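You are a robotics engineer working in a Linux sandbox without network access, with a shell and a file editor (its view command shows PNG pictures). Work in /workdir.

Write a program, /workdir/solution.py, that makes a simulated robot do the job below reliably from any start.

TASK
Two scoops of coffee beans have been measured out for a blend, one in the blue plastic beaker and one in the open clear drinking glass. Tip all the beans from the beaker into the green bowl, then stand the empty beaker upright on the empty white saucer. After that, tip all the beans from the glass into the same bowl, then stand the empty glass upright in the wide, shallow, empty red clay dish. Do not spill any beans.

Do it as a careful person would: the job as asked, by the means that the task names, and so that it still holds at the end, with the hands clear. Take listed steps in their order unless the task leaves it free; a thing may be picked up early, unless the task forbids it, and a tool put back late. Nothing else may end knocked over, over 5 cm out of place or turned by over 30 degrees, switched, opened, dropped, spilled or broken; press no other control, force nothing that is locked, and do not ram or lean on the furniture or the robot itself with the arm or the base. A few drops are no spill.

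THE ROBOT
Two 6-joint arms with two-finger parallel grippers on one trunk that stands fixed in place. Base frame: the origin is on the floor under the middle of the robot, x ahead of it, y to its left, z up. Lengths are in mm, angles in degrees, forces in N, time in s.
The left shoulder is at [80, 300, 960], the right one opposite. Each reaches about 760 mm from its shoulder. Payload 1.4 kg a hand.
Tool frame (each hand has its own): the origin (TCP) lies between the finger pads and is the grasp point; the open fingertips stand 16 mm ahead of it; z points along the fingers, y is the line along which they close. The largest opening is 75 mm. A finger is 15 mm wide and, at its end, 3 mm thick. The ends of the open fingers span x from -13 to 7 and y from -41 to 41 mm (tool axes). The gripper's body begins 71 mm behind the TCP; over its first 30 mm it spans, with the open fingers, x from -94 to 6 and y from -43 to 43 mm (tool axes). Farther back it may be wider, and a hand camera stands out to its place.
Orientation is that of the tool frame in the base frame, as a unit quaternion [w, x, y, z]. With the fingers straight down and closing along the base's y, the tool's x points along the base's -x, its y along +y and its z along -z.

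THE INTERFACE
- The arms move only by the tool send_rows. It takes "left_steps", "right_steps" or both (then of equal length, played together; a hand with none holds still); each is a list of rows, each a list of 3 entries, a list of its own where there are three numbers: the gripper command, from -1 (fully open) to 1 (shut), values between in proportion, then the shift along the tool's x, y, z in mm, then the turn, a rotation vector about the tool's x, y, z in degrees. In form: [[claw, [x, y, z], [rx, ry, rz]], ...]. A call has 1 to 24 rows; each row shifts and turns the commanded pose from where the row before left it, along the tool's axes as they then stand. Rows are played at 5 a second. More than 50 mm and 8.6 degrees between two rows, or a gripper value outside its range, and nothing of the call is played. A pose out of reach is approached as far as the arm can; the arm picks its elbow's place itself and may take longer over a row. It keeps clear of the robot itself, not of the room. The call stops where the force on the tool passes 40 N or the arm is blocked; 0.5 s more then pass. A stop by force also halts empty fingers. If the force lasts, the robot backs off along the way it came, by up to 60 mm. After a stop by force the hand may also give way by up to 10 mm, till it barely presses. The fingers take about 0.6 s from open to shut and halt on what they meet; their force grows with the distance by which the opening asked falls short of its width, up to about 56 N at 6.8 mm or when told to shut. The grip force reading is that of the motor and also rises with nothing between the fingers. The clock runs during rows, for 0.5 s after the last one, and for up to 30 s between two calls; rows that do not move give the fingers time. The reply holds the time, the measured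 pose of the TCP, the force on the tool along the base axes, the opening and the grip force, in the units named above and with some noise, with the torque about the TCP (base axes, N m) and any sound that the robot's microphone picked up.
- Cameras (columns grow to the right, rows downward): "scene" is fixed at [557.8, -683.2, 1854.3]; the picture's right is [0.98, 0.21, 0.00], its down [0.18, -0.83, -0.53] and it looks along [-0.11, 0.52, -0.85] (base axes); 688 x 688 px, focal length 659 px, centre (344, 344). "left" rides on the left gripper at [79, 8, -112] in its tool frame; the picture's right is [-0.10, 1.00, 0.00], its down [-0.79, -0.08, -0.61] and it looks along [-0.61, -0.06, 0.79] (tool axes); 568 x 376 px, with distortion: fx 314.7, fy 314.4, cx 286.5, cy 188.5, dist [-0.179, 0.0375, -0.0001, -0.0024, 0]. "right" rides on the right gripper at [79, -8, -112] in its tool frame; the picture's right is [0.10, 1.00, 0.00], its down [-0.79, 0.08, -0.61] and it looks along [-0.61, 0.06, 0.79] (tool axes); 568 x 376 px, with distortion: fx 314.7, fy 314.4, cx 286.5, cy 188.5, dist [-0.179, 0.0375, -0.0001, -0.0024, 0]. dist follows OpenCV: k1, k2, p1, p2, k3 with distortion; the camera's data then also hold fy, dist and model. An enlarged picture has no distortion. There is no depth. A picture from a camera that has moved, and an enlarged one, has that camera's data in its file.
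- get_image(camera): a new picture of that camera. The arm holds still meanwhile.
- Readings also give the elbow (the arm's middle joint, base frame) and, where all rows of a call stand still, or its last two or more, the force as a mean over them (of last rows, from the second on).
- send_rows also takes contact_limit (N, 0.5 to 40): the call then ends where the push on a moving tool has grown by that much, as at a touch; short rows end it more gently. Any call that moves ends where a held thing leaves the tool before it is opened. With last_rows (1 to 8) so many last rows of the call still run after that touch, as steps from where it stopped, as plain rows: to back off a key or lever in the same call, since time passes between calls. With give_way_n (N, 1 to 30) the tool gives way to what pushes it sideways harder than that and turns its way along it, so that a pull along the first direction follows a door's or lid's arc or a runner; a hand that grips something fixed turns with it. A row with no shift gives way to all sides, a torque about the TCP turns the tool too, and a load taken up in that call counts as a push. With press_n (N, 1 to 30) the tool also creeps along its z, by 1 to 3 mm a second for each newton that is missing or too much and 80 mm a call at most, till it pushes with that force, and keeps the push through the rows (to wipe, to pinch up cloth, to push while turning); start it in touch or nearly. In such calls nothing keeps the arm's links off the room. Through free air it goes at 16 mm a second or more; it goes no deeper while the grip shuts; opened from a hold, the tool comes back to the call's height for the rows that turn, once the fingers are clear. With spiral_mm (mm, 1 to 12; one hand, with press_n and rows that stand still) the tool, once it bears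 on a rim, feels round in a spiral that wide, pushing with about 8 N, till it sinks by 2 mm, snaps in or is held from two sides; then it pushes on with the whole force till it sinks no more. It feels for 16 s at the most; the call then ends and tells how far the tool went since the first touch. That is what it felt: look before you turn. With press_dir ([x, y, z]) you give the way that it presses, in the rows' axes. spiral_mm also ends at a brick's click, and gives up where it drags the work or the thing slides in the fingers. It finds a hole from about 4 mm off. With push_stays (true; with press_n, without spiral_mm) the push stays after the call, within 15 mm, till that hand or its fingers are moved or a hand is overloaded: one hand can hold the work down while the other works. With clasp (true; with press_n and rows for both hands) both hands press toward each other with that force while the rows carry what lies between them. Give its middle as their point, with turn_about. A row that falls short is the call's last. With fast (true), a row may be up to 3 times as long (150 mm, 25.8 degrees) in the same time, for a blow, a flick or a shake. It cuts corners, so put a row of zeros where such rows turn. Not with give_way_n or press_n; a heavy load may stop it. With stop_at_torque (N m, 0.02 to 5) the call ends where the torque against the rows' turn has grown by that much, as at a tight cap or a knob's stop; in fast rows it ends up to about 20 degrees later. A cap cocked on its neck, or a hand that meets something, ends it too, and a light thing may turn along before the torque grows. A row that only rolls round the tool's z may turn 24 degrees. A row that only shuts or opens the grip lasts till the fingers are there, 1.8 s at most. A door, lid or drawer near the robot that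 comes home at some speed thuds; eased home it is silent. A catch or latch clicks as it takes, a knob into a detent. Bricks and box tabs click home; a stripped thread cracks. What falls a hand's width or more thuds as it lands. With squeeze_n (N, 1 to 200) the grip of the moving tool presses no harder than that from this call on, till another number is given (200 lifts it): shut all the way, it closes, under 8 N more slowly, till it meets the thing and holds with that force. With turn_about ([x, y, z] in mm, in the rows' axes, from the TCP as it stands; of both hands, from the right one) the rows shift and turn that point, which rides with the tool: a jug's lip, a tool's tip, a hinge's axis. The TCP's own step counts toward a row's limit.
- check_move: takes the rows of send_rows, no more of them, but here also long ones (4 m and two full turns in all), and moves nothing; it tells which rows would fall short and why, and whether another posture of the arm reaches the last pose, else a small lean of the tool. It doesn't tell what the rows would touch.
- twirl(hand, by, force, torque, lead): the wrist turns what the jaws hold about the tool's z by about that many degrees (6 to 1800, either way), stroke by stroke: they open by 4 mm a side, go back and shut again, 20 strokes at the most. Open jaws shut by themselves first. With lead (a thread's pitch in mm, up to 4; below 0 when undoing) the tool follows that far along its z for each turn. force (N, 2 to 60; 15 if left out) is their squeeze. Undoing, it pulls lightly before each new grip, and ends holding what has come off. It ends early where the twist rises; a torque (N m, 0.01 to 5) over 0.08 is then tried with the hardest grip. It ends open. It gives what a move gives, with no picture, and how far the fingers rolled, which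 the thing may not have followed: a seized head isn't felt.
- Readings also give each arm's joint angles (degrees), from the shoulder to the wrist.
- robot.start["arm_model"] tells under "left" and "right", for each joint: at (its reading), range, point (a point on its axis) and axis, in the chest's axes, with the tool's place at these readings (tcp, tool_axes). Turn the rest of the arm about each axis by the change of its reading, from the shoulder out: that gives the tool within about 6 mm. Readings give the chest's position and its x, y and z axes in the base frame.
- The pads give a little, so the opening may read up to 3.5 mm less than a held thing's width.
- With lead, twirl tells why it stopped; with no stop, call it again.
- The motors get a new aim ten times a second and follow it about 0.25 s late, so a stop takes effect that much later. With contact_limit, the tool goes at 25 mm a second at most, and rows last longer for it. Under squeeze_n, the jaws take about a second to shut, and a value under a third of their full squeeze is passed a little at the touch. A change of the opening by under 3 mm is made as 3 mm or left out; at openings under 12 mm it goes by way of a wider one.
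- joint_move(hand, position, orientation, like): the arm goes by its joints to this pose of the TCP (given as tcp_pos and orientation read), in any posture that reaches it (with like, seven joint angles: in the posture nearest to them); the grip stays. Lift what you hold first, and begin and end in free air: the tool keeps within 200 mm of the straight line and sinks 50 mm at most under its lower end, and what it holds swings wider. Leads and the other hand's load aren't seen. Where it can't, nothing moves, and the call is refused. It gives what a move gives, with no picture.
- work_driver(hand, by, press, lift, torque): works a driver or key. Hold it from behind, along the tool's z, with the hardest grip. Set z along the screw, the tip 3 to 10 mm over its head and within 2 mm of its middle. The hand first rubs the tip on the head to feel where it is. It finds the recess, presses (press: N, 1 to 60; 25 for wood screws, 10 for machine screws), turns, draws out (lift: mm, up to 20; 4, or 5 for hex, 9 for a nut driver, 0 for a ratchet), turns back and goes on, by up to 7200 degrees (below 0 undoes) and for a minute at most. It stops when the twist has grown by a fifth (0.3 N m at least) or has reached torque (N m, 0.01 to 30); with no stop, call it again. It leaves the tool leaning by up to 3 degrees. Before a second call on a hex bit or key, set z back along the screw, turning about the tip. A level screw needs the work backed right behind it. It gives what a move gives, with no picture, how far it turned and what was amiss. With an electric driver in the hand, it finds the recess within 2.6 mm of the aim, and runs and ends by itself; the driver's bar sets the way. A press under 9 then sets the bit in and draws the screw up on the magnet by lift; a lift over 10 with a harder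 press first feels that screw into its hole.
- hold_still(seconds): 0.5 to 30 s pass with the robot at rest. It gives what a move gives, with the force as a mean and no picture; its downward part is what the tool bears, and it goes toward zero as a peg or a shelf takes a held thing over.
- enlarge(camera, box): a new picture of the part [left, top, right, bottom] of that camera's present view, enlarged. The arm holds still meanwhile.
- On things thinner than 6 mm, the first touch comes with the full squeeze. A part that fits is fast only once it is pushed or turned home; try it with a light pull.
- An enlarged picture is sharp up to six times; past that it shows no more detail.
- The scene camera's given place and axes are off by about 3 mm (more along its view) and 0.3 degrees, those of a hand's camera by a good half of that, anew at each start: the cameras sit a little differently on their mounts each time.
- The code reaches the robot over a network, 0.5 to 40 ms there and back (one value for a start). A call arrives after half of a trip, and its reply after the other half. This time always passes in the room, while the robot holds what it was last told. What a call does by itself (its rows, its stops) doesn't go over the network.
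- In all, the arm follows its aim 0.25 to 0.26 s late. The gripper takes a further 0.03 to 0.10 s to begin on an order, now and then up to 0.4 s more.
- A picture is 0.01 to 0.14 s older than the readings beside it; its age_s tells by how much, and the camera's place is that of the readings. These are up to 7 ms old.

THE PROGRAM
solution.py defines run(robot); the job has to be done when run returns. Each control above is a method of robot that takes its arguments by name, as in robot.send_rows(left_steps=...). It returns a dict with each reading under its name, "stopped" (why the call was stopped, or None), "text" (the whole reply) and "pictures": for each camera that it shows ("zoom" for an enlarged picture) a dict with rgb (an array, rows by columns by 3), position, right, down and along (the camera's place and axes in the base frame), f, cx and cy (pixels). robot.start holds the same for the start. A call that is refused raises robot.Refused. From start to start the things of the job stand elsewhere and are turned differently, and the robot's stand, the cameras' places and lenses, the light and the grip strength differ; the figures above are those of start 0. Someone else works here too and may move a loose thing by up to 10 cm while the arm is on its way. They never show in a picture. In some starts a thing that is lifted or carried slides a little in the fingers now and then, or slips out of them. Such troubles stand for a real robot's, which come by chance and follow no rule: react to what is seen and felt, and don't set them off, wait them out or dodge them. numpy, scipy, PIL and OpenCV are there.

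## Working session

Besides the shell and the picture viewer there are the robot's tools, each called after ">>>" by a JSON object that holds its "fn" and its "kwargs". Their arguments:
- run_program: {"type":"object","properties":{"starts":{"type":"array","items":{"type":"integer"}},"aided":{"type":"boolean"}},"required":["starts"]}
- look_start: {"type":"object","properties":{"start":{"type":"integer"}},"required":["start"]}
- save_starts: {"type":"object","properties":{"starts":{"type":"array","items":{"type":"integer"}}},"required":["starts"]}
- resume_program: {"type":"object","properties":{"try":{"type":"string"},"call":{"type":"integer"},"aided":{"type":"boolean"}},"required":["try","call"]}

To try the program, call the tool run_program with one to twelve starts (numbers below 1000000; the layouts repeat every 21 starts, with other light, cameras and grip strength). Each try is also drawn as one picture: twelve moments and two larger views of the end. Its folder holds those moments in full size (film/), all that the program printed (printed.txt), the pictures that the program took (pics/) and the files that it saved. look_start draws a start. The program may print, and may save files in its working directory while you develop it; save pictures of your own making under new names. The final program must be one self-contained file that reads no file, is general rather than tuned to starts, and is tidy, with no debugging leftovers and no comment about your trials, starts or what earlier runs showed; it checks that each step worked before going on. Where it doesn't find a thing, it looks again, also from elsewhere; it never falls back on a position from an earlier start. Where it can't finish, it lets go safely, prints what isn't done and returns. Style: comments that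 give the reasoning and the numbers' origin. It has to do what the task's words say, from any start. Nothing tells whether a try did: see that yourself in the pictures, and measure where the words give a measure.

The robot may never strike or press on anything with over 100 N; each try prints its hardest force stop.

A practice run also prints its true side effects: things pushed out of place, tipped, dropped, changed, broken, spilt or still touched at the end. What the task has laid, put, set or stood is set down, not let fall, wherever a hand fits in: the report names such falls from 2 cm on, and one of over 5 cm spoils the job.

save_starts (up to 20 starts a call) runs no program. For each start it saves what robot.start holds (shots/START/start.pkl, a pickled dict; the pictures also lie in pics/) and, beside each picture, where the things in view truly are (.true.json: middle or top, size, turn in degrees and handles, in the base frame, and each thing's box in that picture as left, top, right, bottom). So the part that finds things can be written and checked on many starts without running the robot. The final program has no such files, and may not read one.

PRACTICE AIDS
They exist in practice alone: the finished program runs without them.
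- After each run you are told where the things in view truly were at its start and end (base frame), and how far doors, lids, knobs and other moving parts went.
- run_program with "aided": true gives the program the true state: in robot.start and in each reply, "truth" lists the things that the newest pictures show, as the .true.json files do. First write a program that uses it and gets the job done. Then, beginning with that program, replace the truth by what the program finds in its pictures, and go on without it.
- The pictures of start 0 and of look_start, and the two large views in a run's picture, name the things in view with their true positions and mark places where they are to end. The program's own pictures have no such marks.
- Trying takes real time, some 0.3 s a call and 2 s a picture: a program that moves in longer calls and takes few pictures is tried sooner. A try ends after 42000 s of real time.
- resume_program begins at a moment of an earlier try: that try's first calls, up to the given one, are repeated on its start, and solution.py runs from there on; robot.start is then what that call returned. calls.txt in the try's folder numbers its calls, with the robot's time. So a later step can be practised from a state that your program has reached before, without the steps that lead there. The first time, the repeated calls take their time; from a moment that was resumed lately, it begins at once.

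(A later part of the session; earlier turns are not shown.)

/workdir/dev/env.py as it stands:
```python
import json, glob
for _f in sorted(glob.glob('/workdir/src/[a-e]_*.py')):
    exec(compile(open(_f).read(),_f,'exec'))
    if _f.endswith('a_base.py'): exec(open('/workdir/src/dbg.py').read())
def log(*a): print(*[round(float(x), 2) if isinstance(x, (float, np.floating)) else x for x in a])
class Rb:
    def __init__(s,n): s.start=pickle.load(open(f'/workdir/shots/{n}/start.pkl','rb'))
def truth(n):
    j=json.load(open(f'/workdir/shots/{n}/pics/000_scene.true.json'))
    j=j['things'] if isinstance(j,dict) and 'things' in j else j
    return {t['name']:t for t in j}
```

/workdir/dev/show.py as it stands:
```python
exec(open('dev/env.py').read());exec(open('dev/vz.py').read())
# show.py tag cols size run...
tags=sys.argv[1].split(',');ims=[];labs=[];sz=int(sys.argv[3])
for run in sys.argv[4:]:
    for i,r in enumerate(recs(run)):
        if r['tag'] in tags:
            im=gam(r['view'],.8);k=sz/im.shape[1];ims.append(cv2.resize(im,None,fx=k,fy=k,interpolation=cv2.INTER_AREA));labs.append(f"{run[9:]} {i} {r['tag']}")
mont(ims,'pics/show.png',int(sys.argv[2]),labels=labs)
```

>>> {"fn": "run_program", "kwargs": {"starts": [136,137,138,139,140,141,142,143,144,145,146,147]}}

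```text
start 136: the program ran to its end; ended at 286 s after 272 calls; force stops 0; side effects: none; picture: runs/024_start136/film.png
truly, at the start (base frame, mm): tooth mug middle [500.0, 161.0, 945.0], turned -151.0 degrees; green bowl middle [590.0, -56.0, 938.0], turned -67.0 degrees; saucer middle [632.0, 136.0, 908.0], turned -100.0 degrees; juice glass middle [660.0, -253.0, 945.0], turned 8.0 degrees; clay dish middle [609.0, -411.0, 918.0], turned 15.0 degrees; cutlery top drawer middle [602.0, 250.0, 760.0], slid to 0.0 (shut 0.0, open 270.0); linen top drawer middle [601.0, -360.0, 738.0], slid to 0.0 (shut 0.0, open 270.0); cutlery second drawer middle [602.0, 250.0, 597.0], slid to 0.0 (shut 0.0, open 270.0); small clay dish middle [760.0, 370.0, 920.0], turned 90.0 degrees; oven temperature dial middle [203.0, 607.0, 795.0], turned to 0.0 degrees (shut 0.0, open 260.0); sauce bowl middle [770.0, 210.0, 930.0], turned 90.0 degrees; spray bottle middle [300.0, 670.0, 1035.0], turned 90.0 degrees; jar of coffee beans middle [800.0, -200.0, 954.0], turned -90.0 degrees; spray bottle trigger middle [300.0, 633.0, 1125.0], turned to -0.0 degrees (shut 0.0, open 20.0); linen middle drawer middle [597.0, -360.0, 512.0], slid to -0.0 (shut 0.0, open 270.0); lid of the coffee beans jar middle [800.0, -200.0, 1004.0], turned -90.0 degrees
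truly, at the end (base frame, mm): tooth mug middle [631.0, 133.0, 950.0], turned -149.0 degrees; green bowl middle [590.0, -56.0, 938.0], turned -67.0 degrees; saucer middle [632.0, 136.0, 908.0], turned -100.0 degrees; juice glass middle [607.0, -412.0, 949.0], turned -9.0 degrees; clay dish middle [609.0, -411.0, 918.0], turned 15.0 degrees; spray bottle trigger middle [300.0, 633.0, 1125.0], turned to -0.0 degrees (shut 0.0, open 20.0); spray bottle middle [300.0, 670.0, 1035.0], turned 90.0 degrees; oven temperature dial middle [203.0, 607.0, 795.0], turned to 0.0 degrees (shut 0.0, open 260.0)
truly, parts that move: cutlery top drawer slides from 0 (shut) to 270 (open) mm: 0 at the start, 0 to 0 on the way, 0 at the end; linen top drawer slides from 0 (shut) to 270 (open) mm: 0 at the start, 0 to 0 on the way, 0 at the end; cutlery second drawer slides from 0 (shut) to 270 (open) mm: 0 at the start, 0 to 0 on the way, 0 at the end; oven temperature dial turns from 0 (shut) to 260 (open) degrees: 0 at the start, 0 to 0 on the way, 0 at the end; spray bottle trigger turns from 0 (shut) to 20 (open) degrees: -0 at the start, -0 to -0 on the way, -0 at the end; linen middle drawer slides from 0 (shut) to 270 (open) mm: -0 at the start, -0 to -0 on the way, -0 at the end
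Done: the beans are in the bowl, and both cups stand in their places.

start 137: the program ran to its end; ended at 274 s after 255 calls; force stops 0; side effects: none; picture: runs/024_start137/film.png
truly, at the start (base frame, mm): tooth mug middle [540.0, 165.0, 945.0], turned -15.0 degrees; green bowl middle [576.0, 27.0, 938.0], turned 100.0 degrees; saucer middle [629.0, 312.0, 908.0], turned 157.0 degrees; juice glass middle [629.0, -126.0, 945.0], turned -66.0 degrees; clay dish middle [641.0, -260.0, 918.0], turned -97.0 degrees; cutlery top drawer middle [652.0, 350.0, 760.0], slid to 0.0 (shut 0.0, open 270.0); linen top drawer middle [651.0, -260.0, 738.0], slid to 0.0 (shut 0.0, open 270.0); cutlery second drawer middle [652.0, 350.0, 597.0], slid to 0.0 (shut 0.0, open 270.0); sauce bowl middle [820.0, 310.0, 930.0], turned 90.0 degrees; small clay dish middle [810.0, 470.0, 920.0], turned 90.0 degrees
truly, at the end (base frame, mm): tooth mug middle [631.0, 309.0, 950.0], turned 2.0 degrees; green bowl middle [576.0, 27.0, 938.0], turned 100.0 degrees; saucer middle [629.0, 312.0, 908.0], turned 157.0 degrees; juice glass middle [640.0, -261.0, 949.0], turned -79.0 degrees; clay dish middle [641.0, -260.0, 918.0], turned -97.0 degrees; spray bottle middle [350.0, 770.0, 1035.0], turned 90.0 degrees; croquette middle [113.0, 790.0, 915.0], turned 91.0 degrees; oven temperature dial middle [253.0, 707.0, 795.0], turned to 0.0 degrees (shut 0.0, open 260.0); plate of croquettes middle [80.0, 790.0, 908.0], turned 90.0 degrees; oven mode dial middle [-87.0, 707.0, 795.0], turned to 0.0 degrees (shut 0.0, open 270.0)
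truly, parts that move: cutlery top drawer slides from 0 (shut) to 270 (open) mm: 0 at the start, 0 to 0 on the way, 0 at the end; linen top drawer slides from 0 (shut) to 270 (open) mm: 0 at the start, 0 to 0 on the way, 0 at the end; cutlery second drawer slides from 0 (shut) to 270 (open) mm: 0 at the start, 0 to 0 on the way, 0 at the end; oven temperature dial turns from 0 (shut) to 260 (open) degrees: 0 at the start, 0 to 0 on the way, 0 at the end; oven mode dial turns from 0 (shut) to 270 (open) degrees: 0 at the start, 0 to 0 on the way, 0 at the end
Done: the beans are in the bowl, and both cups stand in their places.

start 138: the program ran to its end; ended at 285 s after 260 calls; force stops 0; side effects: none; picture: runs/024_start138/film.png
truly, at the start (base frame, mm): tooth mug middle [555.0, 141.0, 945.0], turned -111.0 degrees; green bowl middle [563.0, -55.0, 938.0], turned -88.0 degrees; saucer middle [681.0, 202.0, 908.0], turned 174.0 degrees; juice glass middle [619.0, -218.0, 945.0], turned 4.0 degrees; clay dish middle [614.0, -411.0, 918.0], turned 28.0 degrees; cutlery top drawer middle [652.0, 250.0, 760.0], slid to 0.0 (shut 0.0, open 270.0); linen top drawer middle [651.0, -360.0, 738.0], slid to 0.0 (shut 0.0, open 270.0); cutlery second drawer middle [652.0, 250.0, 597.0], slid to 0.0 (shut 0.0, open 270.0); small clay dish middle [810.0, 370.0, 920.0], turned 90.0 degrees; sauce bowl middle [820.0, 210.0, 930.0], turned 90.0 degrees
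truly, at the end (base frame, mm): tooth mug middle [679.0, 203.0, 950.0], turned -103.0 degrees; green bowl middle [563.0, -55.0, 938.0], turned -88.0 degrees; saucer middle [681.0, 202.0, 908.0], turned 174.0 degrees; juice glass middle [617.0, -411.0, 949.0], turned -15.0 degrees; clay dish middle [614.0, -411.0, 918.0], turned 28.0 degrees
truly, parts that move: cutlery top drawer slides from 0 (shut) to 270 (open) mm: 0 at the start, 0 to 0 on the way, 0 at the end; linen top drawer slides from 0 (shut) to 270 (open) mm: 0 at the start, 0 to 0 on the way, 0 at the end; cutlery second drawer slides from 0 (shut) to 270 (open) mm: 0 at the start, 0 to 0 on the way, 0 at the end; oven temperature dial turns from 0 (shut) to 260 (open) degrees: 0 at the start, 0 to 0 on the way, 0 at the end
Done: the beans are in the bowl, and both cups stand in their places.

start 139: the program ran to its end; ended at 266 s after 257 calls; force stops 0; side effects: none; picture: runs/024_start139/film.png
truly, at the start (base frame, mm): tooth mug middle [486.0, 152.0, 945.0], turned -173.0 degrees; green bowl middle [580.0, -5.0, 938.0], turned 176.0 degrees; saucer middle [618.0, 261.0, 908.0], turned -55.0 degrees; juice glass middle [531.0, -145.0, 945.0], turned -123.0 degrees; clay dish middle [630.0, -310.0, 918.0], turned -121.0 degrees; cutlery top drawer middle [602.0, 300.0, 760.0], slid to 0.0 (shut 0.0, open 270.0); linen top drawer middle [601.0, -310.0, 738.0], slid to 0.0 (shut 0.0, open 270.0); cutlery second drawer middle [602.0, 300.0, 597.0], slid to 0.0 (shut 0.0, open 270.0); sauce bowl middle [770.0, 260.0, 930.0], turned 90.0 degrees; small clay dish middle [760.0, 420.0, 920.0], turned 90.0 degrees; linen middle drawer middle [597.0, -310.0, 512.0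], slid to -0.0 (shut 0.0, open 270.0); jar of coffee beans middle [800.0, -150.0, 954.0], turned -90.0 degrees; orange half middle [790.0, -490.0, 930.0], turned 90.0 degrees; tomato middle [800.0, 130.0, 928.0], turned 88.0 degrees; lid of the coffee beans jar middle [800.0, -150.0, 1004.0], turned -90.0 degrees; walnut middle [846.0, -296.0, 916.0], turned -90.0 degrees
truly, at the end (base frame, mm): tooth mug middle [614.0, 261.0, 950.0], turned -157.0 degrees; green bowl middle [580.0, -5.0, 938.0], turned 176.0 degrees; saucer middle [618.0, 261.0, 908.0], turned -56.0 degrees; juice glass middle [632.0, -308.0, 949.0], turned -143.0 degrees; clay dish middle [630.0, -310.0, 918.0], turned -121.0 degrees
truly, parts that move: cutlery top drawer slides from 0 (shut) to 270 (open) mm: 0 at the start, 0 to 0 on the way, 0 at the end; linen top drawer slides from 0 (shut) to 270 (open) mm: 0 at the start, 0 to 0 on the way, 0 at the end; cutlery second drawer slides from 0 (shut) to 270 (open) mm: 0 at the start, 0 to 0 on the way, 0 at the end; linen middle drawer slides from 0 (shut) to 270 (open) mm: -0 at the start, -0 to -0 on the way, -0 at the end; oven temperature dial turns from 0 (shut) to 260 (open) degrees: 0 at the start, 0 to 0 on the way, 0 at the end
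Done: the beans are in the bowl, and both cups stand in their places.

start 140: the program ran to its end; ended at 328 s after 315 calls; force stops 0; side effects: none; picture: runs/024_start140/film.png
truly, at the start (base frame, mm): tooth mug middle [540.0, 70.0, 945.0], turned 90.0 degrees; green bowl middle [566.0, -69.0, 938.0], turned 105.0 degrees; saucer middle [591.0, 197.0, 908.0], turned -126.0 degrees; juice glass middle [562.0, -265.0, 945.0], turned 159.0 degrees; clay dish middle [542.0, -408.0, 918.0], turned 169.0 degrees; cutlery top drawer middle [602.0, 250.0, 760.0], slid to 0.0 (shut 0.0, open 270.0); linen top drawer middle [601.0, -360.0, 738.0], slid to 0.0 (shut 0.0, open 270.0); cutlery second drawer middle [602.0, 250.0, 597.0], slid to 0.0 (shut 0.0, open 270.0); oven temperature dial middle [203.0, 607.0, 795.0], turned to 0.0 degrees (shut 0.0, open 260.0); small clay dish middle [760.0, 370.0, 920.0], turned 90.0 degrees; sauce bowl middle [770.0, 210.0, 930.0], turned 90.0 degrees; spray bottle middle [300.0, 670.0, 1035.0], turned 90.0 degrees; piece of cured cheese middle [836.0, 346.0, 919.0], turned -150.0 degrees
truly, at the end (base frame, mm): tooth mug middle [591.0, 195.0, 950.0], turned 104.0 degrees; green bowl middle [566.0, -69.0, 938.0], turned 105.0 degrees; saucer middle [591.0, 197.0, 908.0], turned -127.0 degrees; juice glass middle [542.0, -406.0, 949.0], turned 142.0 degrees; clay dish middle [542.0, -408.0, 918.0], turned 169.0 degrees; spray bottle middle [300.0, 670.0, 1035.0], turned 90.0 degrees; croquette middle [63.0, 690.0, 915.0], turned 91.0 degrees; oven temperature dial middle [203.0, 607.0, 795.0], turned to 0.0 degrees (shut 0.0, open 260.0); croquette middle [28.0, 688.0, 916.0], turned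 91.0 degrees; plate of croquettes middle [30.0, 690.0, 908.0], turned 90.0 degrees; croquette middle [-7.0, 690.0, 914.0], turned 94.0 degrees; oven mode dial middle [-137.0, 607.0, 795.0], turned to 0.0 degrees (shut 0.0, open 270.0); measuring jug middle [-149.0, 750.0, 965.0], turned 0.0 degrees
truly, parts that move: cutlery top drawer slides from 0 (shut) to 270 (open) mm: 0 at the start, 0 to 0 on the way, 0 at the end; linen top drawer slides from 0 (shut) to 270 (open) mm: 0 at the start, 0 to 0 on the way, 0 at the end; cutlery second drawer slides from 0 (shut) to 270 (open) mm: 0 at the start, 0 to 0 on the way, 0 at the end; oven temperature dial turns from 0 (shut) to 260 (open) degrees: 0 at the start, 0 to 0 on the way, 0 at the end; oven mode dial turns from 0 (shut) to 270 (open) degrees: 0 at the start, 0 to 0 on the way, 0 at the end; spray bottle trigger turns from 0 (shut) to 20 (open) degrees: -0 at the start, -0 to -0 on the way, -0 at the end
Looking again: the glass has slid too far and needs a new grip.
Done: the beans are in the bowl, and both cups stand in their places.

start 141: the program ran to its end; ended at 290 s after 271 calls; force stops 0; side effects: none; picture: runs/024_start141/film.png
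truly, at the start (base frame, mm): tooth mug middle [518.0, 154.0, 945.0], turned 26.0 degrees; green bowl middle [534.0, -28.0, 938.0], turned -178.0 degrees; saucer middle [634.0, 183.0, 908.0], turned 91.0 degrees; juice glass middle [620.0, -200.0, 945.0], turned -95.0 degrees; clay dish middle [539.0, -360.0, 918.0], turned 110.0 degrees; cutlery top drawer middle [602.0, 250.0, 760.0], slid to 0.0 (shut 0.0, open 270.0); linen top drawer middle [601.0, -360.0, 738.0], slid to 0.0 (shut 0.0, open 270.0); cutlery second drawer middle [602.0, 250.0, 597.0], slid to 0.0 (shut 0.0, open 270.0); oven temperature dial middle [203.0, 607.0, 795.0], turned to 0.0 degrees (shut 0.0, open 260.0); small clay dish middle [760.0, 370.0, 920.0], turned 90.0 degrees; sauce bowl middle [770.0, 210.0, 930.0], turned 90.0 degrees; spray bottle middle [300.0, 670.0, 1035.0], turned 90.0 degrees; spray bottle trigger middle [300.0, 633.0, 1125.0], turned to -0.0 degrees (shut 0.0, open 20.0); piece of cured cheese middle [836.0, 346.0, 919.0], turned -150.0 degrees
truly, at the end (base frame, mm): tooth mug middle [631.0, 181.0, 950.0], turned 38.0 degrees; green bowl middle [534.0, -28.0, 938.0], turned -178.0 degrees; saucer middle [634.0, 183.0, 908.0], turned 91.0 degrees; juice glass middle [541.0, -358.0, 949.0], turned -110.0 degrees; clay dish middle [539.0, -360.0, 918.0], turned 110.0 degrees; spray bottle trigger middle [300.0, 633.0, 1125.0], turned to -0.0 degrees (shut 0.0, open 20.0); spray bottle middle [300.0, 670.0, 1035.0], turned 90.0 degrees; oven temperature dial middle [203.0, 607.0, 795.0], turned to 0.0 degrees (shut 0.0, open 260.0)
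truly, parts that move: cutlery top drawer slides from 0 (shut) to 270 (open) mm: 0 at the start, 0 to 0 on the way, 0 at the end; linen top drawer slides from 0 (shut) to 270 (open) mm: 0 at the start, 0 to 0 on the way, 0 at the end; cutlery second drawer slides from 0 (shut) to 270 (open) mm: 0 at the start, 0 to 0 on the way, 0 at the end; oven temperature dial turns from 0 (shut) to 260 (open) degrees: 0 at the start, 0 to 0 on the way, 0 at the end; spray bottle trigger turns from 0 (shut) to 20 (open) degrees: -0 at the start, -0 to -0 on the way, -0 at the end; deep fryer heat dial turns from 270 (shut) to 0 (open) degrees: 270 at the start, 270 to 270 on the way, 270 at the end
Done: the beans are in the bowl, and both cups stand in their places.

start 142: the program ran to its end; ended at 322 s after 303 calls; force stops 0; side effects: none; picture: runs/024_start142/film.png
truly, at the start (base frame, mm): tooth mug middle [513.0, 161.0, 945.0], turned 168.0 degrees; green bowl middle [633.0, 22.0, 938.0], turned -179.0 degrees; saucer middle [568.0, 293.0, 908.0], turned 80.0 degrees; juice glass middle [619.0, -124.0, 945.0], turned 67.0 degrees; clay dish middle [529.0, -273.0, 918.0], turned 65.0 degrees; cutlery top drawer middle [602.0, 350.0, 760.0], slid to 0.0 (shut 0.0, open 270.0); linen top drawer middle [601.0, -260.0, 738.0], slid to 0.0 (shut 0.0, open 270.0); cutlery second drawer middle [602.0, 350.0, 597.0], slid to 0.0 (shut 0.0, open 270.0); sauce bowl middle [770.0, 310.0, 930.0], turned 90.0 degrees; small clay dish middle [760.0, 470.0, 920.0], turned 90.0 degrees; tomato middle [800.0, 180.0, 928.0], turned 88.0 degrees; tomato middle [802.0, 121.0, 926.0], turned 93.0 degrees
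truly, at the end (base frame, mm): tooth mug middle [569.0, 292.0, 950.0], turned 180.0 degrees; green bowl middle [633.0, 22.0, 938.0], turned -179.0 degrees; saucer middle [568.0, 293.0, 908.0], turned 80.0 degrees; juice glass middle [533.0, -273.0, 949.0], turned 55.0 degrees; clay dish middle [529.0, -273.0, 918.0], turned 65.0 degrees; spray bottle trigger middle [300.0, 733.0, 1125.0], turned to -0.0 degrees (shut 0.0, open 20.0); spray bottle middle [300.0, 770.0, 1035.0], turned 90.0 degrees; oven temperature dial middle [203.0, 707.0, 795.0], turned to 0.0 degrees (shut 0.0, open 260.0); croquette middle [28.0, 788.0, 916.0], turned 91.0 degrees; plate of croquettes middle [30.0, 790.0, 908.0], turned 90.0 degrees
truly, parts that move: cutlery top drawer slides from 0 (shut) to 270 (open) mm: 0 at the start, 0 to 0 on the way, 0 at the end; linen top drawer slides from 0 (shut) to 270 (open) mm: 0 at the start, 0 to 0 on the way, 0 at the end; cutlery second drawer slides from 0 (shut) to 270 (open) mm: 0 at the start, 0 to 0 on the way, 0 at the end; spray bottle trigger turns from 0 (shut) to 20 (open) degrees: -0 at the start, -0 to -0 on the way, -0 at the end; oven temperature dial turns from 0 (shut) to 260 (open) degrees: 0 at the start, 0 to 0 on the way, 0 at the end
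Looking again: the glass has slid too far and needs a new grip.
Done: the beans are in the bowl, and both cups stand in their places.

start 143: the program ran to its end; ended at 279 s after 271 calls; force stops 0; side effects: none; picture: runs/024_start143/film.png
truly, at the start (base frame, mm): tooth mug middle [603.0, 97.0, 945.0], turned -119.0 degrees; green bowl middle [465.0, -74.0, 938.0], turned 1.0 degrees; saucer middle [465.0, 211.0, 908.0], turned 11.0 degrees; juice glass middle [528.0, -232.0, 945.0], turned 13.0 degrees; clay dish middle [555.0, -394.0, 918.0], turned 119.0 degrees; cutlery top drawer middle [552.0, 250.0, 760.0], slid to 0.0 (shut 0.0, open 270.0); linen top drawer middle [551.0, -360.0, 738.0], slid to 0.0 (shut 0.0, open 270.0); oven temperature dial middle [153.0, 607.0, 795.0], turned to 0.0 degrees (shut 0.0, open 260.0); cutlery second drawer middle [552.0, 250.0, 597.0], slid to 0.0 (shut 0.0, open 270.0); spray bottle middle [250.0, 670.0, 1035.0], turned 90.0 degrees; small clay dish middle [710.0, 370.0, 920.0], turned 90.0 degrees; spray bottle trigger middle [250.0, 633.0, 1125.0], turned to -0.0 degrees (shut 0.0, open 20.0); sauce bowl middle [720.0, 210.0, 930.0], turned 90.0 degrees; linen middle drawer middle [547.0, -360.0, 512.0], slid to -0.0 (shut 0.0, open 270.0)
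truly, at the end (base frame, mm): tooth mug middle [465.0, 209.0, 950.0], turned -124.0 degrees; green bowl middle [465.0, -74.0, 938.0], turned 1.0 degrees; saucer middle [465.0, 211.0, 908.0], turned 11.0 degrees; juice glass middle [558.0, -395.0, 949.0], turned -6.0 degrees; clay dish middle [555.0, -394.0, 918.0], turned 119.0 degrees; spray bottle trigger middle [250.0, 633.0, 1125.0], turned to -0.0 degrees (shut 0.0, open 20.0); spray bottle middle [250.0, 670.0, 1035.0], turned 90.0 degrees; oven temperature dial middle [153.0, 607.0, 795.0], turned to 0.0 degrees (shut 0.0, open 260.0); croquette middle [13.0, 690.0, 915.0], turned 91.0 degrees; plate of croquettes middle [-20.0, 690.0, 908.0], turned 90.0 degrees; croquette middle [-57.0, 690.0, 914.0], turned 94.0 degrees
truly, parts that move: cutlery top drawer slides from 0 (shut) to 270 (open) mm: 0 at the start, 0 to 0 on the way, 0 at the end; linen top drawer slides from 0 (shut) to 270 (open) mm: 0 at the start, 0 to 0 on the way, 0 at the end; oven temperature dial turns from 0 (shut) to 260 (open) degrees: 0 at the start, 0 to 0 on the way, 0 at the end; cutlery second drawer slides from 0 (shut) to 270 (open) mm: 0 at the start, 0 to 0 on the way, 0 at the end; spray bottle trigger turns from 0 (shut) to 20 (open) degrees: -0 at the start, -0 to -0 on the way, -0 at the end; linen middle drawer slides from 0 (shut) to 270 (open) mm: -0 at the start, -0 to -0 on the way, -0 at the end
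Done: the beans are in the bowl, and both cups stand in their places.

start 144: the program ran to its end; ended at 270 s after 254 calls; force stops 0; side effects: none; picture: runs/024_start144/film.png
truly, at the start (base frame, mm): tooth mug middle [571.0, 204.0, 945.0], turned -59.0 degrees; green bowl middle [648.0, 8.0, 938.0], turned 48.0 degrees; saucer middle [690.0, 200.0, 908.0], turned 90.0 degrees; juice glass middle [538.0, -166.0, 945.0], turned 129.0 degrees; clay dish middle [618.0, -310.0, 918.0], turned -89.0 degrees; cutlery top drawer middle [652.0, 300.0, 760.0], slid to 0.0 (shut 0.0, open 270.0); linen top drawer middle [651.0, -310.0, 738.0], slid to 0.0 (shut 0.0, open 270.0); cutlery second drawer middle [652.0, 300.0, 597.0], slid to 0.0 (shut 0.0, open 270.0); sauce bowl middle [820.0, 260.0, 930.0], turned 90.0 degrees; small clay dish middle [810.0, 420.0, 920.0], turned 90.0 degrees; spray bottle middle [350.0, 720.0, 1035.0], turned 90.0 degrees; linen middle drawer middle [647.0, -310.0, 512.0], slid to -0.0 (shut 0.0, open 270.0)
truly, at the end (base frame, mm): tooth mug middle [692.0, 199.0, 950.0], turned -60.0 degrees; green bowl middle [648.0, 8.0, 938.0], turned 48.0 degrees; saucer middle [690.0, 200.0, 908.0], turned 90.0 degrees; juice glass middle [620.0, -310.0, 949.0], turned 107.0 degrees; clay dish middle [618.0, -310.0, 918.0], turned -89.0 degrees; spray bottle trigger middle [350.0, 683.0, 1125.0], turned to -0.0 degrees (shut 0.0, open 20.0); spray bottle middle [350.0, 720.0, 1035.0], turned 90.0 degrees; croquette middle [113.0, 740.0, 915.0], turned 91.0 degrees; croquette middle [78.0, 738.0, 916.0], turned 91.0 degrees; oven temperature dial middle [253.0, 657.0, 795.0], turned to 0.0 degrees (shut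 0.0, open 260.0); plate of croquettes middle [80.0, 740.0, 908.0], turned 90.0 degrees; oven mode dial middle [-87.0, 657.0, 795.0], turned to 0.0 degrees (shut 0.0, open 270.0); deep fryer heat dial middle [235.0, 883.0, 990.0], turned to 270.0 degrees (shut 270.0, open 0.0); measuring jug middle [-99.0, 800.0, 965.0], turned 0.0 degrees
truly, parts that move: cutlery top drawer slides from 0 (shut) to 270 (open) mm: 0 at the start, 0 to 0 on the way, 0 at the end; linen top drawer slides from 0 (shut) to 270 (open) mm: 0 at the start, 0 to 0 on the way, 0 at the end; cutlery second drawer slides from 0 (shut) to 270 (open) mm: 0 at the start, 0 to 0 on the way, 0 at the end; linen middle drawer slides from 0 (shut) to 270 (open) mm: -0 at the start, -0 to -0 on the way, -0 at the end; spray bottle trigger turns from 0 (shut) to 20 (open) degrees: -0 at the start, -0 to -0 on the way, -0 at the end; deep fryer heat dial turns from 270 (shut) to 0 (open) degrees: 270 at the start, 270 to 270 on the way, 270 at the end; oven mode dial turns from 0 (shut) to 270 (open) degrees: 0 at the start, 0 to 0 on the way, 0 at the end; oven temperature dial turns from 0 (shut) to 260 (open) degrees: 0 at the start, 0 to 0 on the way, 0 at the end
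Done: the beans are in the bowl, and both cups stand in their places.

start 145: the program ran to its end; ended at 267 s after 262 calls; force stops 0; side effects: none; picture: runs/024_start145/film.png
truly, at the start (base frame, mm): tooth mug middle [520.0, 75.0, 945.0], turned -12.0 degrees; green bowl middle [647.0, -65.0, 938.0], turned 83.0 degrees; saucer middle [596.0, 334.0, 908.0], turned -37.0 degrees; juice glass middle [511.0, -174.0, 945.0], turned -77.0 degrees; clay dish middle [639.0, -341.0, 918.0], turned -76.0 degrees; cutlery top drawer middle [602.0, 350.0, 760.0], slid to 0.0 (shut 0.0, open 270.0); linen top drawer middle [601.0, -260.0, 738.0], slid to 0.0 (shut 0.0, open 270.0); cutlery second drawer middle [602.0, 350.0, 597.0], slid to 0.0 (shut 0.0, open 270.0); sauce bowl middle [770.0, 310.0, 930.0], turned 90.0 degrees; orange half middle [790.0, -440.0, 930.0], turned 90.0 degrees; tomato middle [800.0, 180.0, 928.0], turned 88.0 degrees; linen middle drawer middle [597.0, -260.0, 512.0], slid to -0.0 (shut 0.0, open 270.0); tomato middle [802.0, 121.0, 926.0], turned 93.0 degrees
truly, at the end (base frame, mm): tooth mug middle [594.0, 335.0, 950.0], turned 29.0 degrees; green bowl middle [647.0, -65.0, 938.0], turned 83.0 degrees; saucer middle [596.0, 334.0, 908.0], turned -37.0 degrees; juice glass middle [639.0, -341.0, 949.0], turned -102.0 degrees; clay dish middle [639.0, -341.0, 918.0], turned -76.0 degrees
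truly, parts that move: cutlery top drawer slides from 0 (shut) to 270 (open) mm: 0 at the start, 0 to 0 on the way, 0 at the end; linen top drawer slides from 0 (shut) to 270 (open) mm: 0 at the start, 0 to 0 on the way, 0 at the end; cutlery second drawer slides from 0 (shut) to 270 (open) mm: 0 at the start, 0 to 0 on the way, 0 at the end; linen middle drawer slides from 0 (shut) to 270 (open) mm: -0 at the start, -0 to -0 on the way, -0 at the end
Done: the beans are in the bowl, and both cups stand in their places.

start 146: the program ran to its end; ended at 286 s after 274 calls; force stops 0; side effects: none; picture: runs/024_start146/film.png
truly, at the start (base frame, mm): tooth mug middle [440.0, 145.0, 945.0], turned -129.0 degrees; green bowl middle [544.0, -9.0, 938.0], turned -18.0 degrees; saucer middle [563.0, 225.0, 908.0], turned -176.0 degrees; juice glass middle [498.0, -201.0, 945.0], turned 92.0 degrees; clay dish middle [594.0, -364.0, 918.0], turned -44.0 degrees; cutlery top drawer middle [552.0, 250.0, 760.0], slid to 0.0 (shut 0.0, open 270.0); linen top drawer middle [551.0, -360.0, 738.0], slid to 0.0 (shut 0.0, open 270.0); oven temperature dial middle [153.0, 607.0, 795.0], turned to 0.0 degrees (shut 0.0, open 260.0); cutlery second drawer middle [552.0, 250.0, 597.0], slid to 0.0 (shut 0.0, open 270.0); spray bottle middle [250.0, 670.0, 1035.0], turned 90.0 degrees; small clay dish middle [710.0, 370.0, 920.0], turned 90.0 degrees; spray bottle trigger middle [250.0, 633.0, 1125.0], turned to -0.0 degrees (shut 0.0, open 20.0); sauce bowl middle [720.0, 210.0, 930.0], turned 90.0 degrees; linen middle drawer middle [547.0, -360.0, 512.0], slid to -0.0 (shut 0.0, open 270.0)
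truly, at the end (base frame, mm): tooth mug middle [565.0, 221.0, 950.0], turned -112.0 degrees; green bowl middle [544.0, -9.0, 938.0], turned -18.0 degrees; saucer middle [563.0, 225.0, 908.0], turned -176.0 degrees; juice glass middle [595.0, -363.0, 949.0], turned 71.0 degrees; clay dish middle [594.0, -364.0, 918.0], turned -44.0 degrees; spray bottle trigger middle [250.0, 633.0, 1125.0], turned to -0.0 degrees (shut 0.0, open 20.0); spray bottle middle [250.0, 670.0, 1035.0], turned 90.0 degrees; oven temperature dial middle [153.0, 607.0, 795.0], turned to 0.0 degrees (shut 0.0, open 260.0); croquette middle [13.0, 690.0, 915.0], turned 91.0 degrees; plate of croquettes middle [-20.0, 690.0, 908.0], turned 90.0 degrees; croquette middle [-57.0, 690.0, 914.0], turned 94.0 degrees
truly, parts that move: cutlery top drawer slides from 0 (shut) to 270 (open) mm: 0 at the start, 0 to 0 on the way, 0 at the end; linen top drawer slides from 0 (shut) to 270 (open) mm: 0 at the start, 0 to 0 on the way, 0 at the end; oven temperature dial turns from 0 (shut) to 260 (open) degrees: 0 at the start, 0 to 0 on the way, 0 at the end; cutlery second drawer slides from 0 (shut) to 270 (open) mm: 0 at the start, 0 to 0 on the way, 0 at the end; spray bottle trigger turns from 0 (shut) to 20 (open) degrees: -0 at the start, -0 to -0 on the way, -0 at the end; linen middle drawer slides from 0 (shut) to 270 (open) mm: -0 at the start, -0 to -0 on the way, -0 at the end; deep fryer heat dial turns from 270 (shut) to 0 (open) degrees: 270 at the start, 270 to 270 on the way, 270 at the end
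Done: the beans are in the bowl, and both cups stand in their places.

start 147: the program ran to its end; ended at 281 s after 261 calls; force stops 0; side effects: none; picture: runs/024_start147/film.png
truly, at the start (base frame, mm): tooth mug middle [527.0, 89.0, 945.0], turned -78.0 degrees; green bowl middle [509.0, -60.0, 938.0], turned -175.0 degrees; saucer middle [641.0, 102.0, 908.0], turned -88.0 degrees; juice glass middle [491.0, -270.0, 945.0], turned 63.0 degrees; clay dish middle [577.0, -435.0, 918.0], turned -98.0 degrees; cutlery top drawer middle [602.0, 250.0, 760.0], slid to 0.0 (shut 0.0, open 270.0); linen top drawer middle [601.0, -360.0, 738.0], slid to 0.0 (shut 0.0, open 270.0); cutlery second drawer middle [602.0, 250.0, 597.0], slid to 0.0 (shut 0.0, open 270.0); small clay dish middle [760.0, 370.0, 920.0], turned 90.0 degrees; oven temperature dial middle [203.0, 607.0, 795.0], turned to 0.0 degrees (shut 0.0, open 260.0); sauce bowl middle [770.0, 210.0, 930.0], turned 90.0 degrees; spray bottle middle [300.0, 670.0, 1035.0], turned 90.0 degrees; spray bottle trigger middle [300.0, 633.0, 1125.0], turned to -0.0 degrees (shut 0.0, open 20.0); piece of cured cheese middle [836.0, 346.0, 919.0], turned -150.0 degrees
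truly, at the end (base frame, mm): tooth mug middle [639.0, 98.0, 950.0], turned -73.0 degrees; green bowl middle [509.0, -60.0, 938.0], turned -175.0 degrees; saucer middle [641.0, 102.0, 908.0], turned -88.0 degrees; juice glass middle [578.0, -434.0, 949.0], turned 46.0 degrees; clay dish middle [577.0, -435.0, 918.0], turned -98.0 degrees; spray bottle trigger middle [300.0, 633.0, 1125.0], turned to -0.0 degrees (shut 0.0, open 20.0); spray bottle middle [300.0, 670.0, 1035.0], turned 90.0 degrees; croquette middle [63.0, 690.0, 915.0], turned 91.0 degrees; oven temperature dial middle [203.0, 607.0, 795.0], turned to 0.0 degrees (shut 0.0, open 260.0); croquette middle [28.0, 688.0, 916.0], turned 91.0 degrees; plate of croquettes middle [30.0, 690.0, 908.0], turned 90.0 degrees; croquette middle [-7.0, 690.0, 914.0], turned 94.0 degrees; deep fryer heat dial middle [185.0, 833.0, 990.0], turned to 270.0 degrees (shut 270.0, open 0.0); oven mode dial middle [-137.0, 607.0, 795.0], turned to 0.0 degrees (shut 0.0, open 270.0); measuring jug middle [-149.0, 750.0, 965.0], turned 0.0 degrees
truly, parts that move: cutlery top drawer slides from 0 (shut) to 270 (open) mm: 0 at the start, 0 to 0 on the way, 0 at the end; linen top drawer slides from 0 (shut) to 270 (open) mm: 0 at the start, 0 to 0 on the way, 0 at the end; cutlery second drawer slides from 0 (shut) to 270 (open) mm: 0 at the start, 0 to 0 on the way, 0 at the end; oven temperature dial turns from 0 (shut) to 260 (open) degrees: 0 at the start, 0 to 0 on the way, 0 at the end; spray bottle trigger turns from 0 (shut) to 20 (open) degrees: -0 at the start, -0 to -0 on the way, -0 at the end; oven mode dial turns from 0 (shut) to 270 (open) degrees: 0 at the start, 0 to 0 on the way, 0 at the end; deep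 fryer heat dial turns from 270 (shut) to 0 (open) degrees: 270 at the start, 270 to 270 on the way, 270 at the end
Done: the beans are in the bowl, and both cups stand in their places.
```

```bash
cd /workdir && python3 dev/spill2.py $(cd runs; ls -d 024_*) 2>&1 | tail -12 | cut -c10-30 | tr '\n' ';'; echo; for r in runs/024_*; do echo ${r:14} $(grep -e ' pour' -e EMPTY $r/log.txt | sed -e 's/ step.*//' -e 's/pour [0-9.]* //' | tr -s ' ' | tr '\n' ';'); done; cat dev/spill2.py; ls runs/024_start147/pics | wc -l; ls runs/024_start147/pics | head -14 | tr '\n' ' '
```

```text
136 0 candidates;137 0 candidates;138 0 candidates;139 1 candidates;140 0 candidates;141 2 candidates;142 2 candidates;143 2 candidates;144 0 candidates;145 1 candidates;146 1 candidates;147 0 candidates;
136 to 125;EMPTY? beaker 0.8 0.83 0.92; to 130; to 135;EMPTY? glass 0.8 0.82 0.82;
137 to 135;EMPTY? beaker 1.0 1.0 1.0; to 135;EMPTY? glass 0.67 0.55 0.62;
138 to 130;EMPTY? beaker 0.85 0.83 0.86; to 135; to 135;EMPTY? glass 0.81 0.76 0.86;
139 to 130;EMPTY? beaker 0.92 0.91 0.92; to 135;EMPTY? glass 0.82 0.72 0.79;
140 to 130;EMPTY? beaker 1.0 0.95 1.0; to 135; to 135;EMPTY? glass 0.83 0.81 0.79;
141 to 135;EMPTY? beaker 1.0 0.85 0.96; to 135; to 135;EMPTY? glass 0.8 0.81 0.82;
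142 to 130;EMPTY? beaker 1.0 1.0 1.0; to 125;EMPTY? glass 0.82 0.8 0.79;
143 to 135; to 135;EMPTY? beaker 0.83 1.0 1.0; to 135;EMPTY? glass 0.6 0.66 0.65;
144 to 125;EMPTY? beaker 1.0 1.0 1.0; to 125;EMPTY? glass 0.69 0.71 0.75;
145 to 115; to 115;EMPTY? beaker 0.77 0.8 0.79; to 125;EMPTY? glass 0.79 0.8 0.78;
146 to 135; to 135;EMPTY? beaker 1.0 1.0 1.0; to 135;EMPTY? glass 0.7 0.81 0.8;
147 to 135;EMPTY? beaker 0.9 0.91 0.89; to 135;EMPTY? glass 0.83 0.79 0.83;
# compares the counter at the start and the end: new dark bean-sized blobs outside the moved things
exec(open('dev/env.py').read());exec(open('dev/vz.py').read())
ims=[];labs=[]
for run in sys.argv[1:]:
    RR=recs(run);E_=[r for r in RR if r['tag']=='end tile']
    if not E_: print(run,'no end');continue
    Z=[loadv(f) for f in sorted(glob.glob(f'runs/{run}/pics/*zoom.png'))[:4]];found=[]
    for z,r in zip(Z,E_):
        v=r['view'];a=blur(grey(z.rgb),1.2);b=blur(grey(v.rgb),1.2);ratio=(b+6)/(a+6)
        rel=ratio/cv2.medianBlur((np.clip(ratio,0,2)*120).astype(np.uint8),31).astype(np.float32).clip(1)*120
        m=((rel<0.62)&(b<0.6*np.median(b))).astype(np.uint8)
        for n,f in r['places'].items():
            if n in('beaker','glass'): cv2.fillConvexPoly(m,cv2.convexHull(v.project(f+rings(*[(x+3,h) for x,h in TH[n].profile])).astype(np.int32)),0)
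            if n=='bowl': cv2.fillConvexPoly(m,cv2.convexHull(v.project(f+rings((72,75))).astype(np.int32)),0)
        for n in('beaker','glass'):
            f=next(q['places'][n] for q in RR if n in q['places']);cv2.fillConvexPoly(m,cv2.convexHull(v.project(f+rings(*[(x+3,h) for x,h in TH[n].profile])).astype(np.int32)),0) if n=='beaker' else 0
        m=cv2.morphologyEx(m,cv2.MORPH_OPEN,np.ones((3,3),np.uint8))
        n,_,st,c=cv2.connectedComponentsWithStats(m)
        for s,px in zip(st[1:],c[1:]):
            P=v.on_counter(px);A=s[4]/v.scale(P)**2
            if 10<A<400 and np.linalg.norm(P-r['places']['bowl'])<450 and not any(np.linalg.norm(P-q)<25 for q in found):
                found.append(P)
                if len(found)<=6:
                    cut=lambda w:cv2.resize(cv2.getRectSubPix(gam(w,.8),(70,35),tuple(px)),(200,100),interpolation=cv2.INTER_CUBIC)
                    ims.append(np.vstack([cut(z),cut(v)]));labs.append(f'{run[9:]} {P[0]:.0f},{P[1]:.0f}')
    print(run,len(found),'candidates')
    last={}
    for r in RR:
        if r['tag']=='show': last[r['held'][0]]=r
    for r in list(last.values())+[r for r in RR if r['tag'] in('end bowl',)]:
        ims.append(cv2.resize(gam(r['view'],.7),(200,200),interpolation=cv2.INTER_AREA));labs.append(run[9:]+' '+r['tag'])
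mont(ims,'pics/spill.png',10,labels=labs)
304
000_left.json 000_left.png 000_right.json 000_right.png 000_scene.json 000_scene.png 009_scene.json 009_scene.png 010_zoom.json 010_zoom.png 011_zoom.json 011_zoom.png 012_zoom.json 012_zoom.png 
```

View /workdir/pics/spill.png

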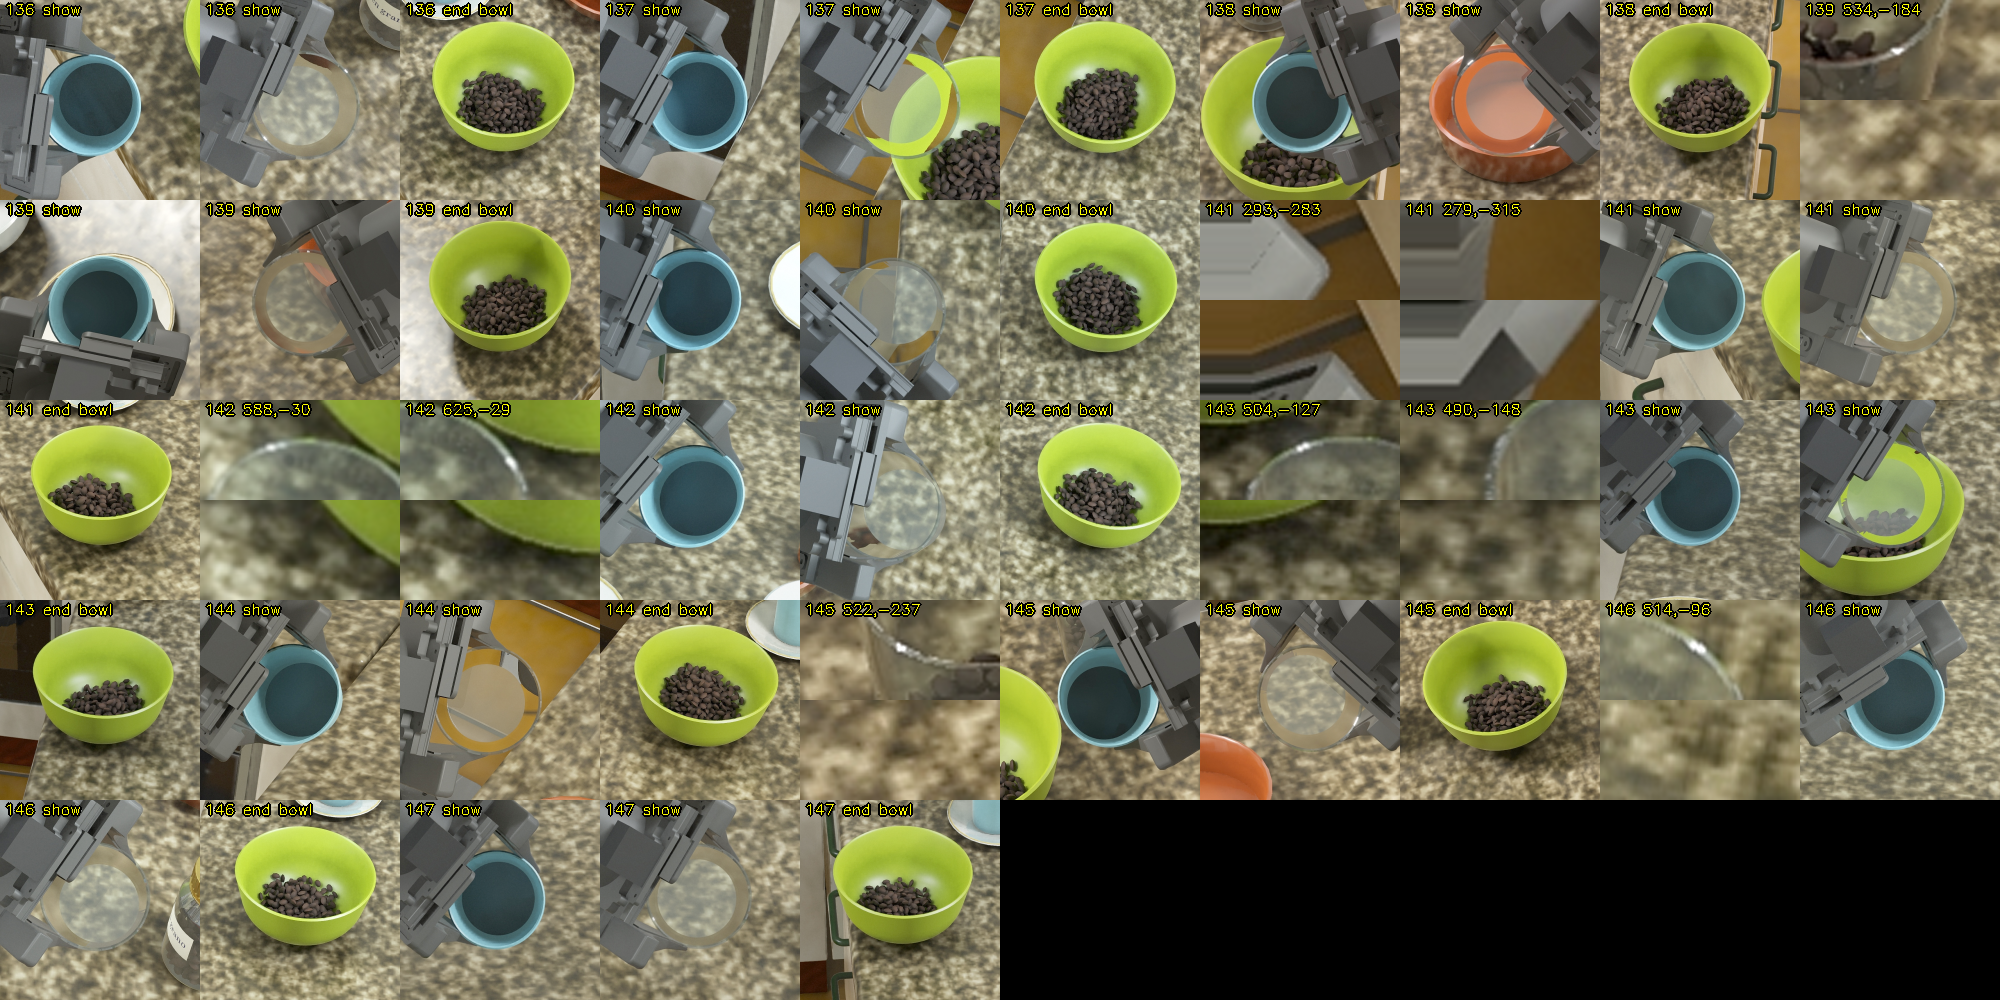

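```bash
cd /workdir && python3 dev/show.py 'end glass' 4 330 024_start143 024_start142 024_start137 024_start136; grep -c -e enlarge -e get_image runs/024_start147/calls.txt; ls runs/024_start147/pics/*.png | wc -l; ls runs/024_start147/pics/*.png | sed 's/.*\///; s/_.*//' | tr '\n' ' '; cat dev/env.py | head -20; python3 -c "
from PIL import Image; print(Image.open('runs/024_start147/film.png').size)"; ls runs/024_start147/film
```

```text
149
152
000 000 000 009 010 011 012 013 014 015 016 017 018 019 020 021 022 023 024 025 026 027 028 029 030 031 032 033 034 035 036 038 039 040 041 042 043 046 048 052 056 057 058 059 060 062 065 066 069 070 073 074 079 080 083 084 085 086 089 090 091 094 097 099 116 120 121 122 124 126 129 130 131 132 134 135 136 140 141 151 152 153 154 155 156 157 158 159 160 161 164 166 170 173 174 175 177 178 180 182 183 186 187 189 190 196 197 201 202 203 204 208 209 210 213 216 219 236 243 244 245 247 249 252 253 254 255 258 259 260 263 264 267 268 276 277 278 279 280 281 282 283 284 285 286 287 288 289 290 291 292 293 import json, glob
for _f in sorted(glob.glob('/workdir/src/[a-e]_*.py')):
    exec(compile(open(_f).read(),_f,'exec'))
    if _f.endswith('a_base.py'): exec(open('/workdir/src/dbg.py').read())
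def log(*a): print(*[round(float(x), 2) if isinstance(x, (float, np.floating)) else x for x in a])
class Rb:
    def __init__(s,n): s.start=pickle.load(open(f'/workdir/shots/{n}/start.pkl','rb'))
def truth(n):
    j=json.load(open(f'/workdir/shots/{n}/pics/000_scene.true.json'))
    j=j['things'] if isinstance(j,dict) and 'things' in j else j
    return {t['name']:t for t in j}
(1280, 1000)
00_0s.png
01_15s.png
02_37s.png
03_55s.png
04_73s.png
05_89s.png
06_120s.png
07_143s.png
08_170s.png
09_203s.png
10_239s.png
11_281s.png
```

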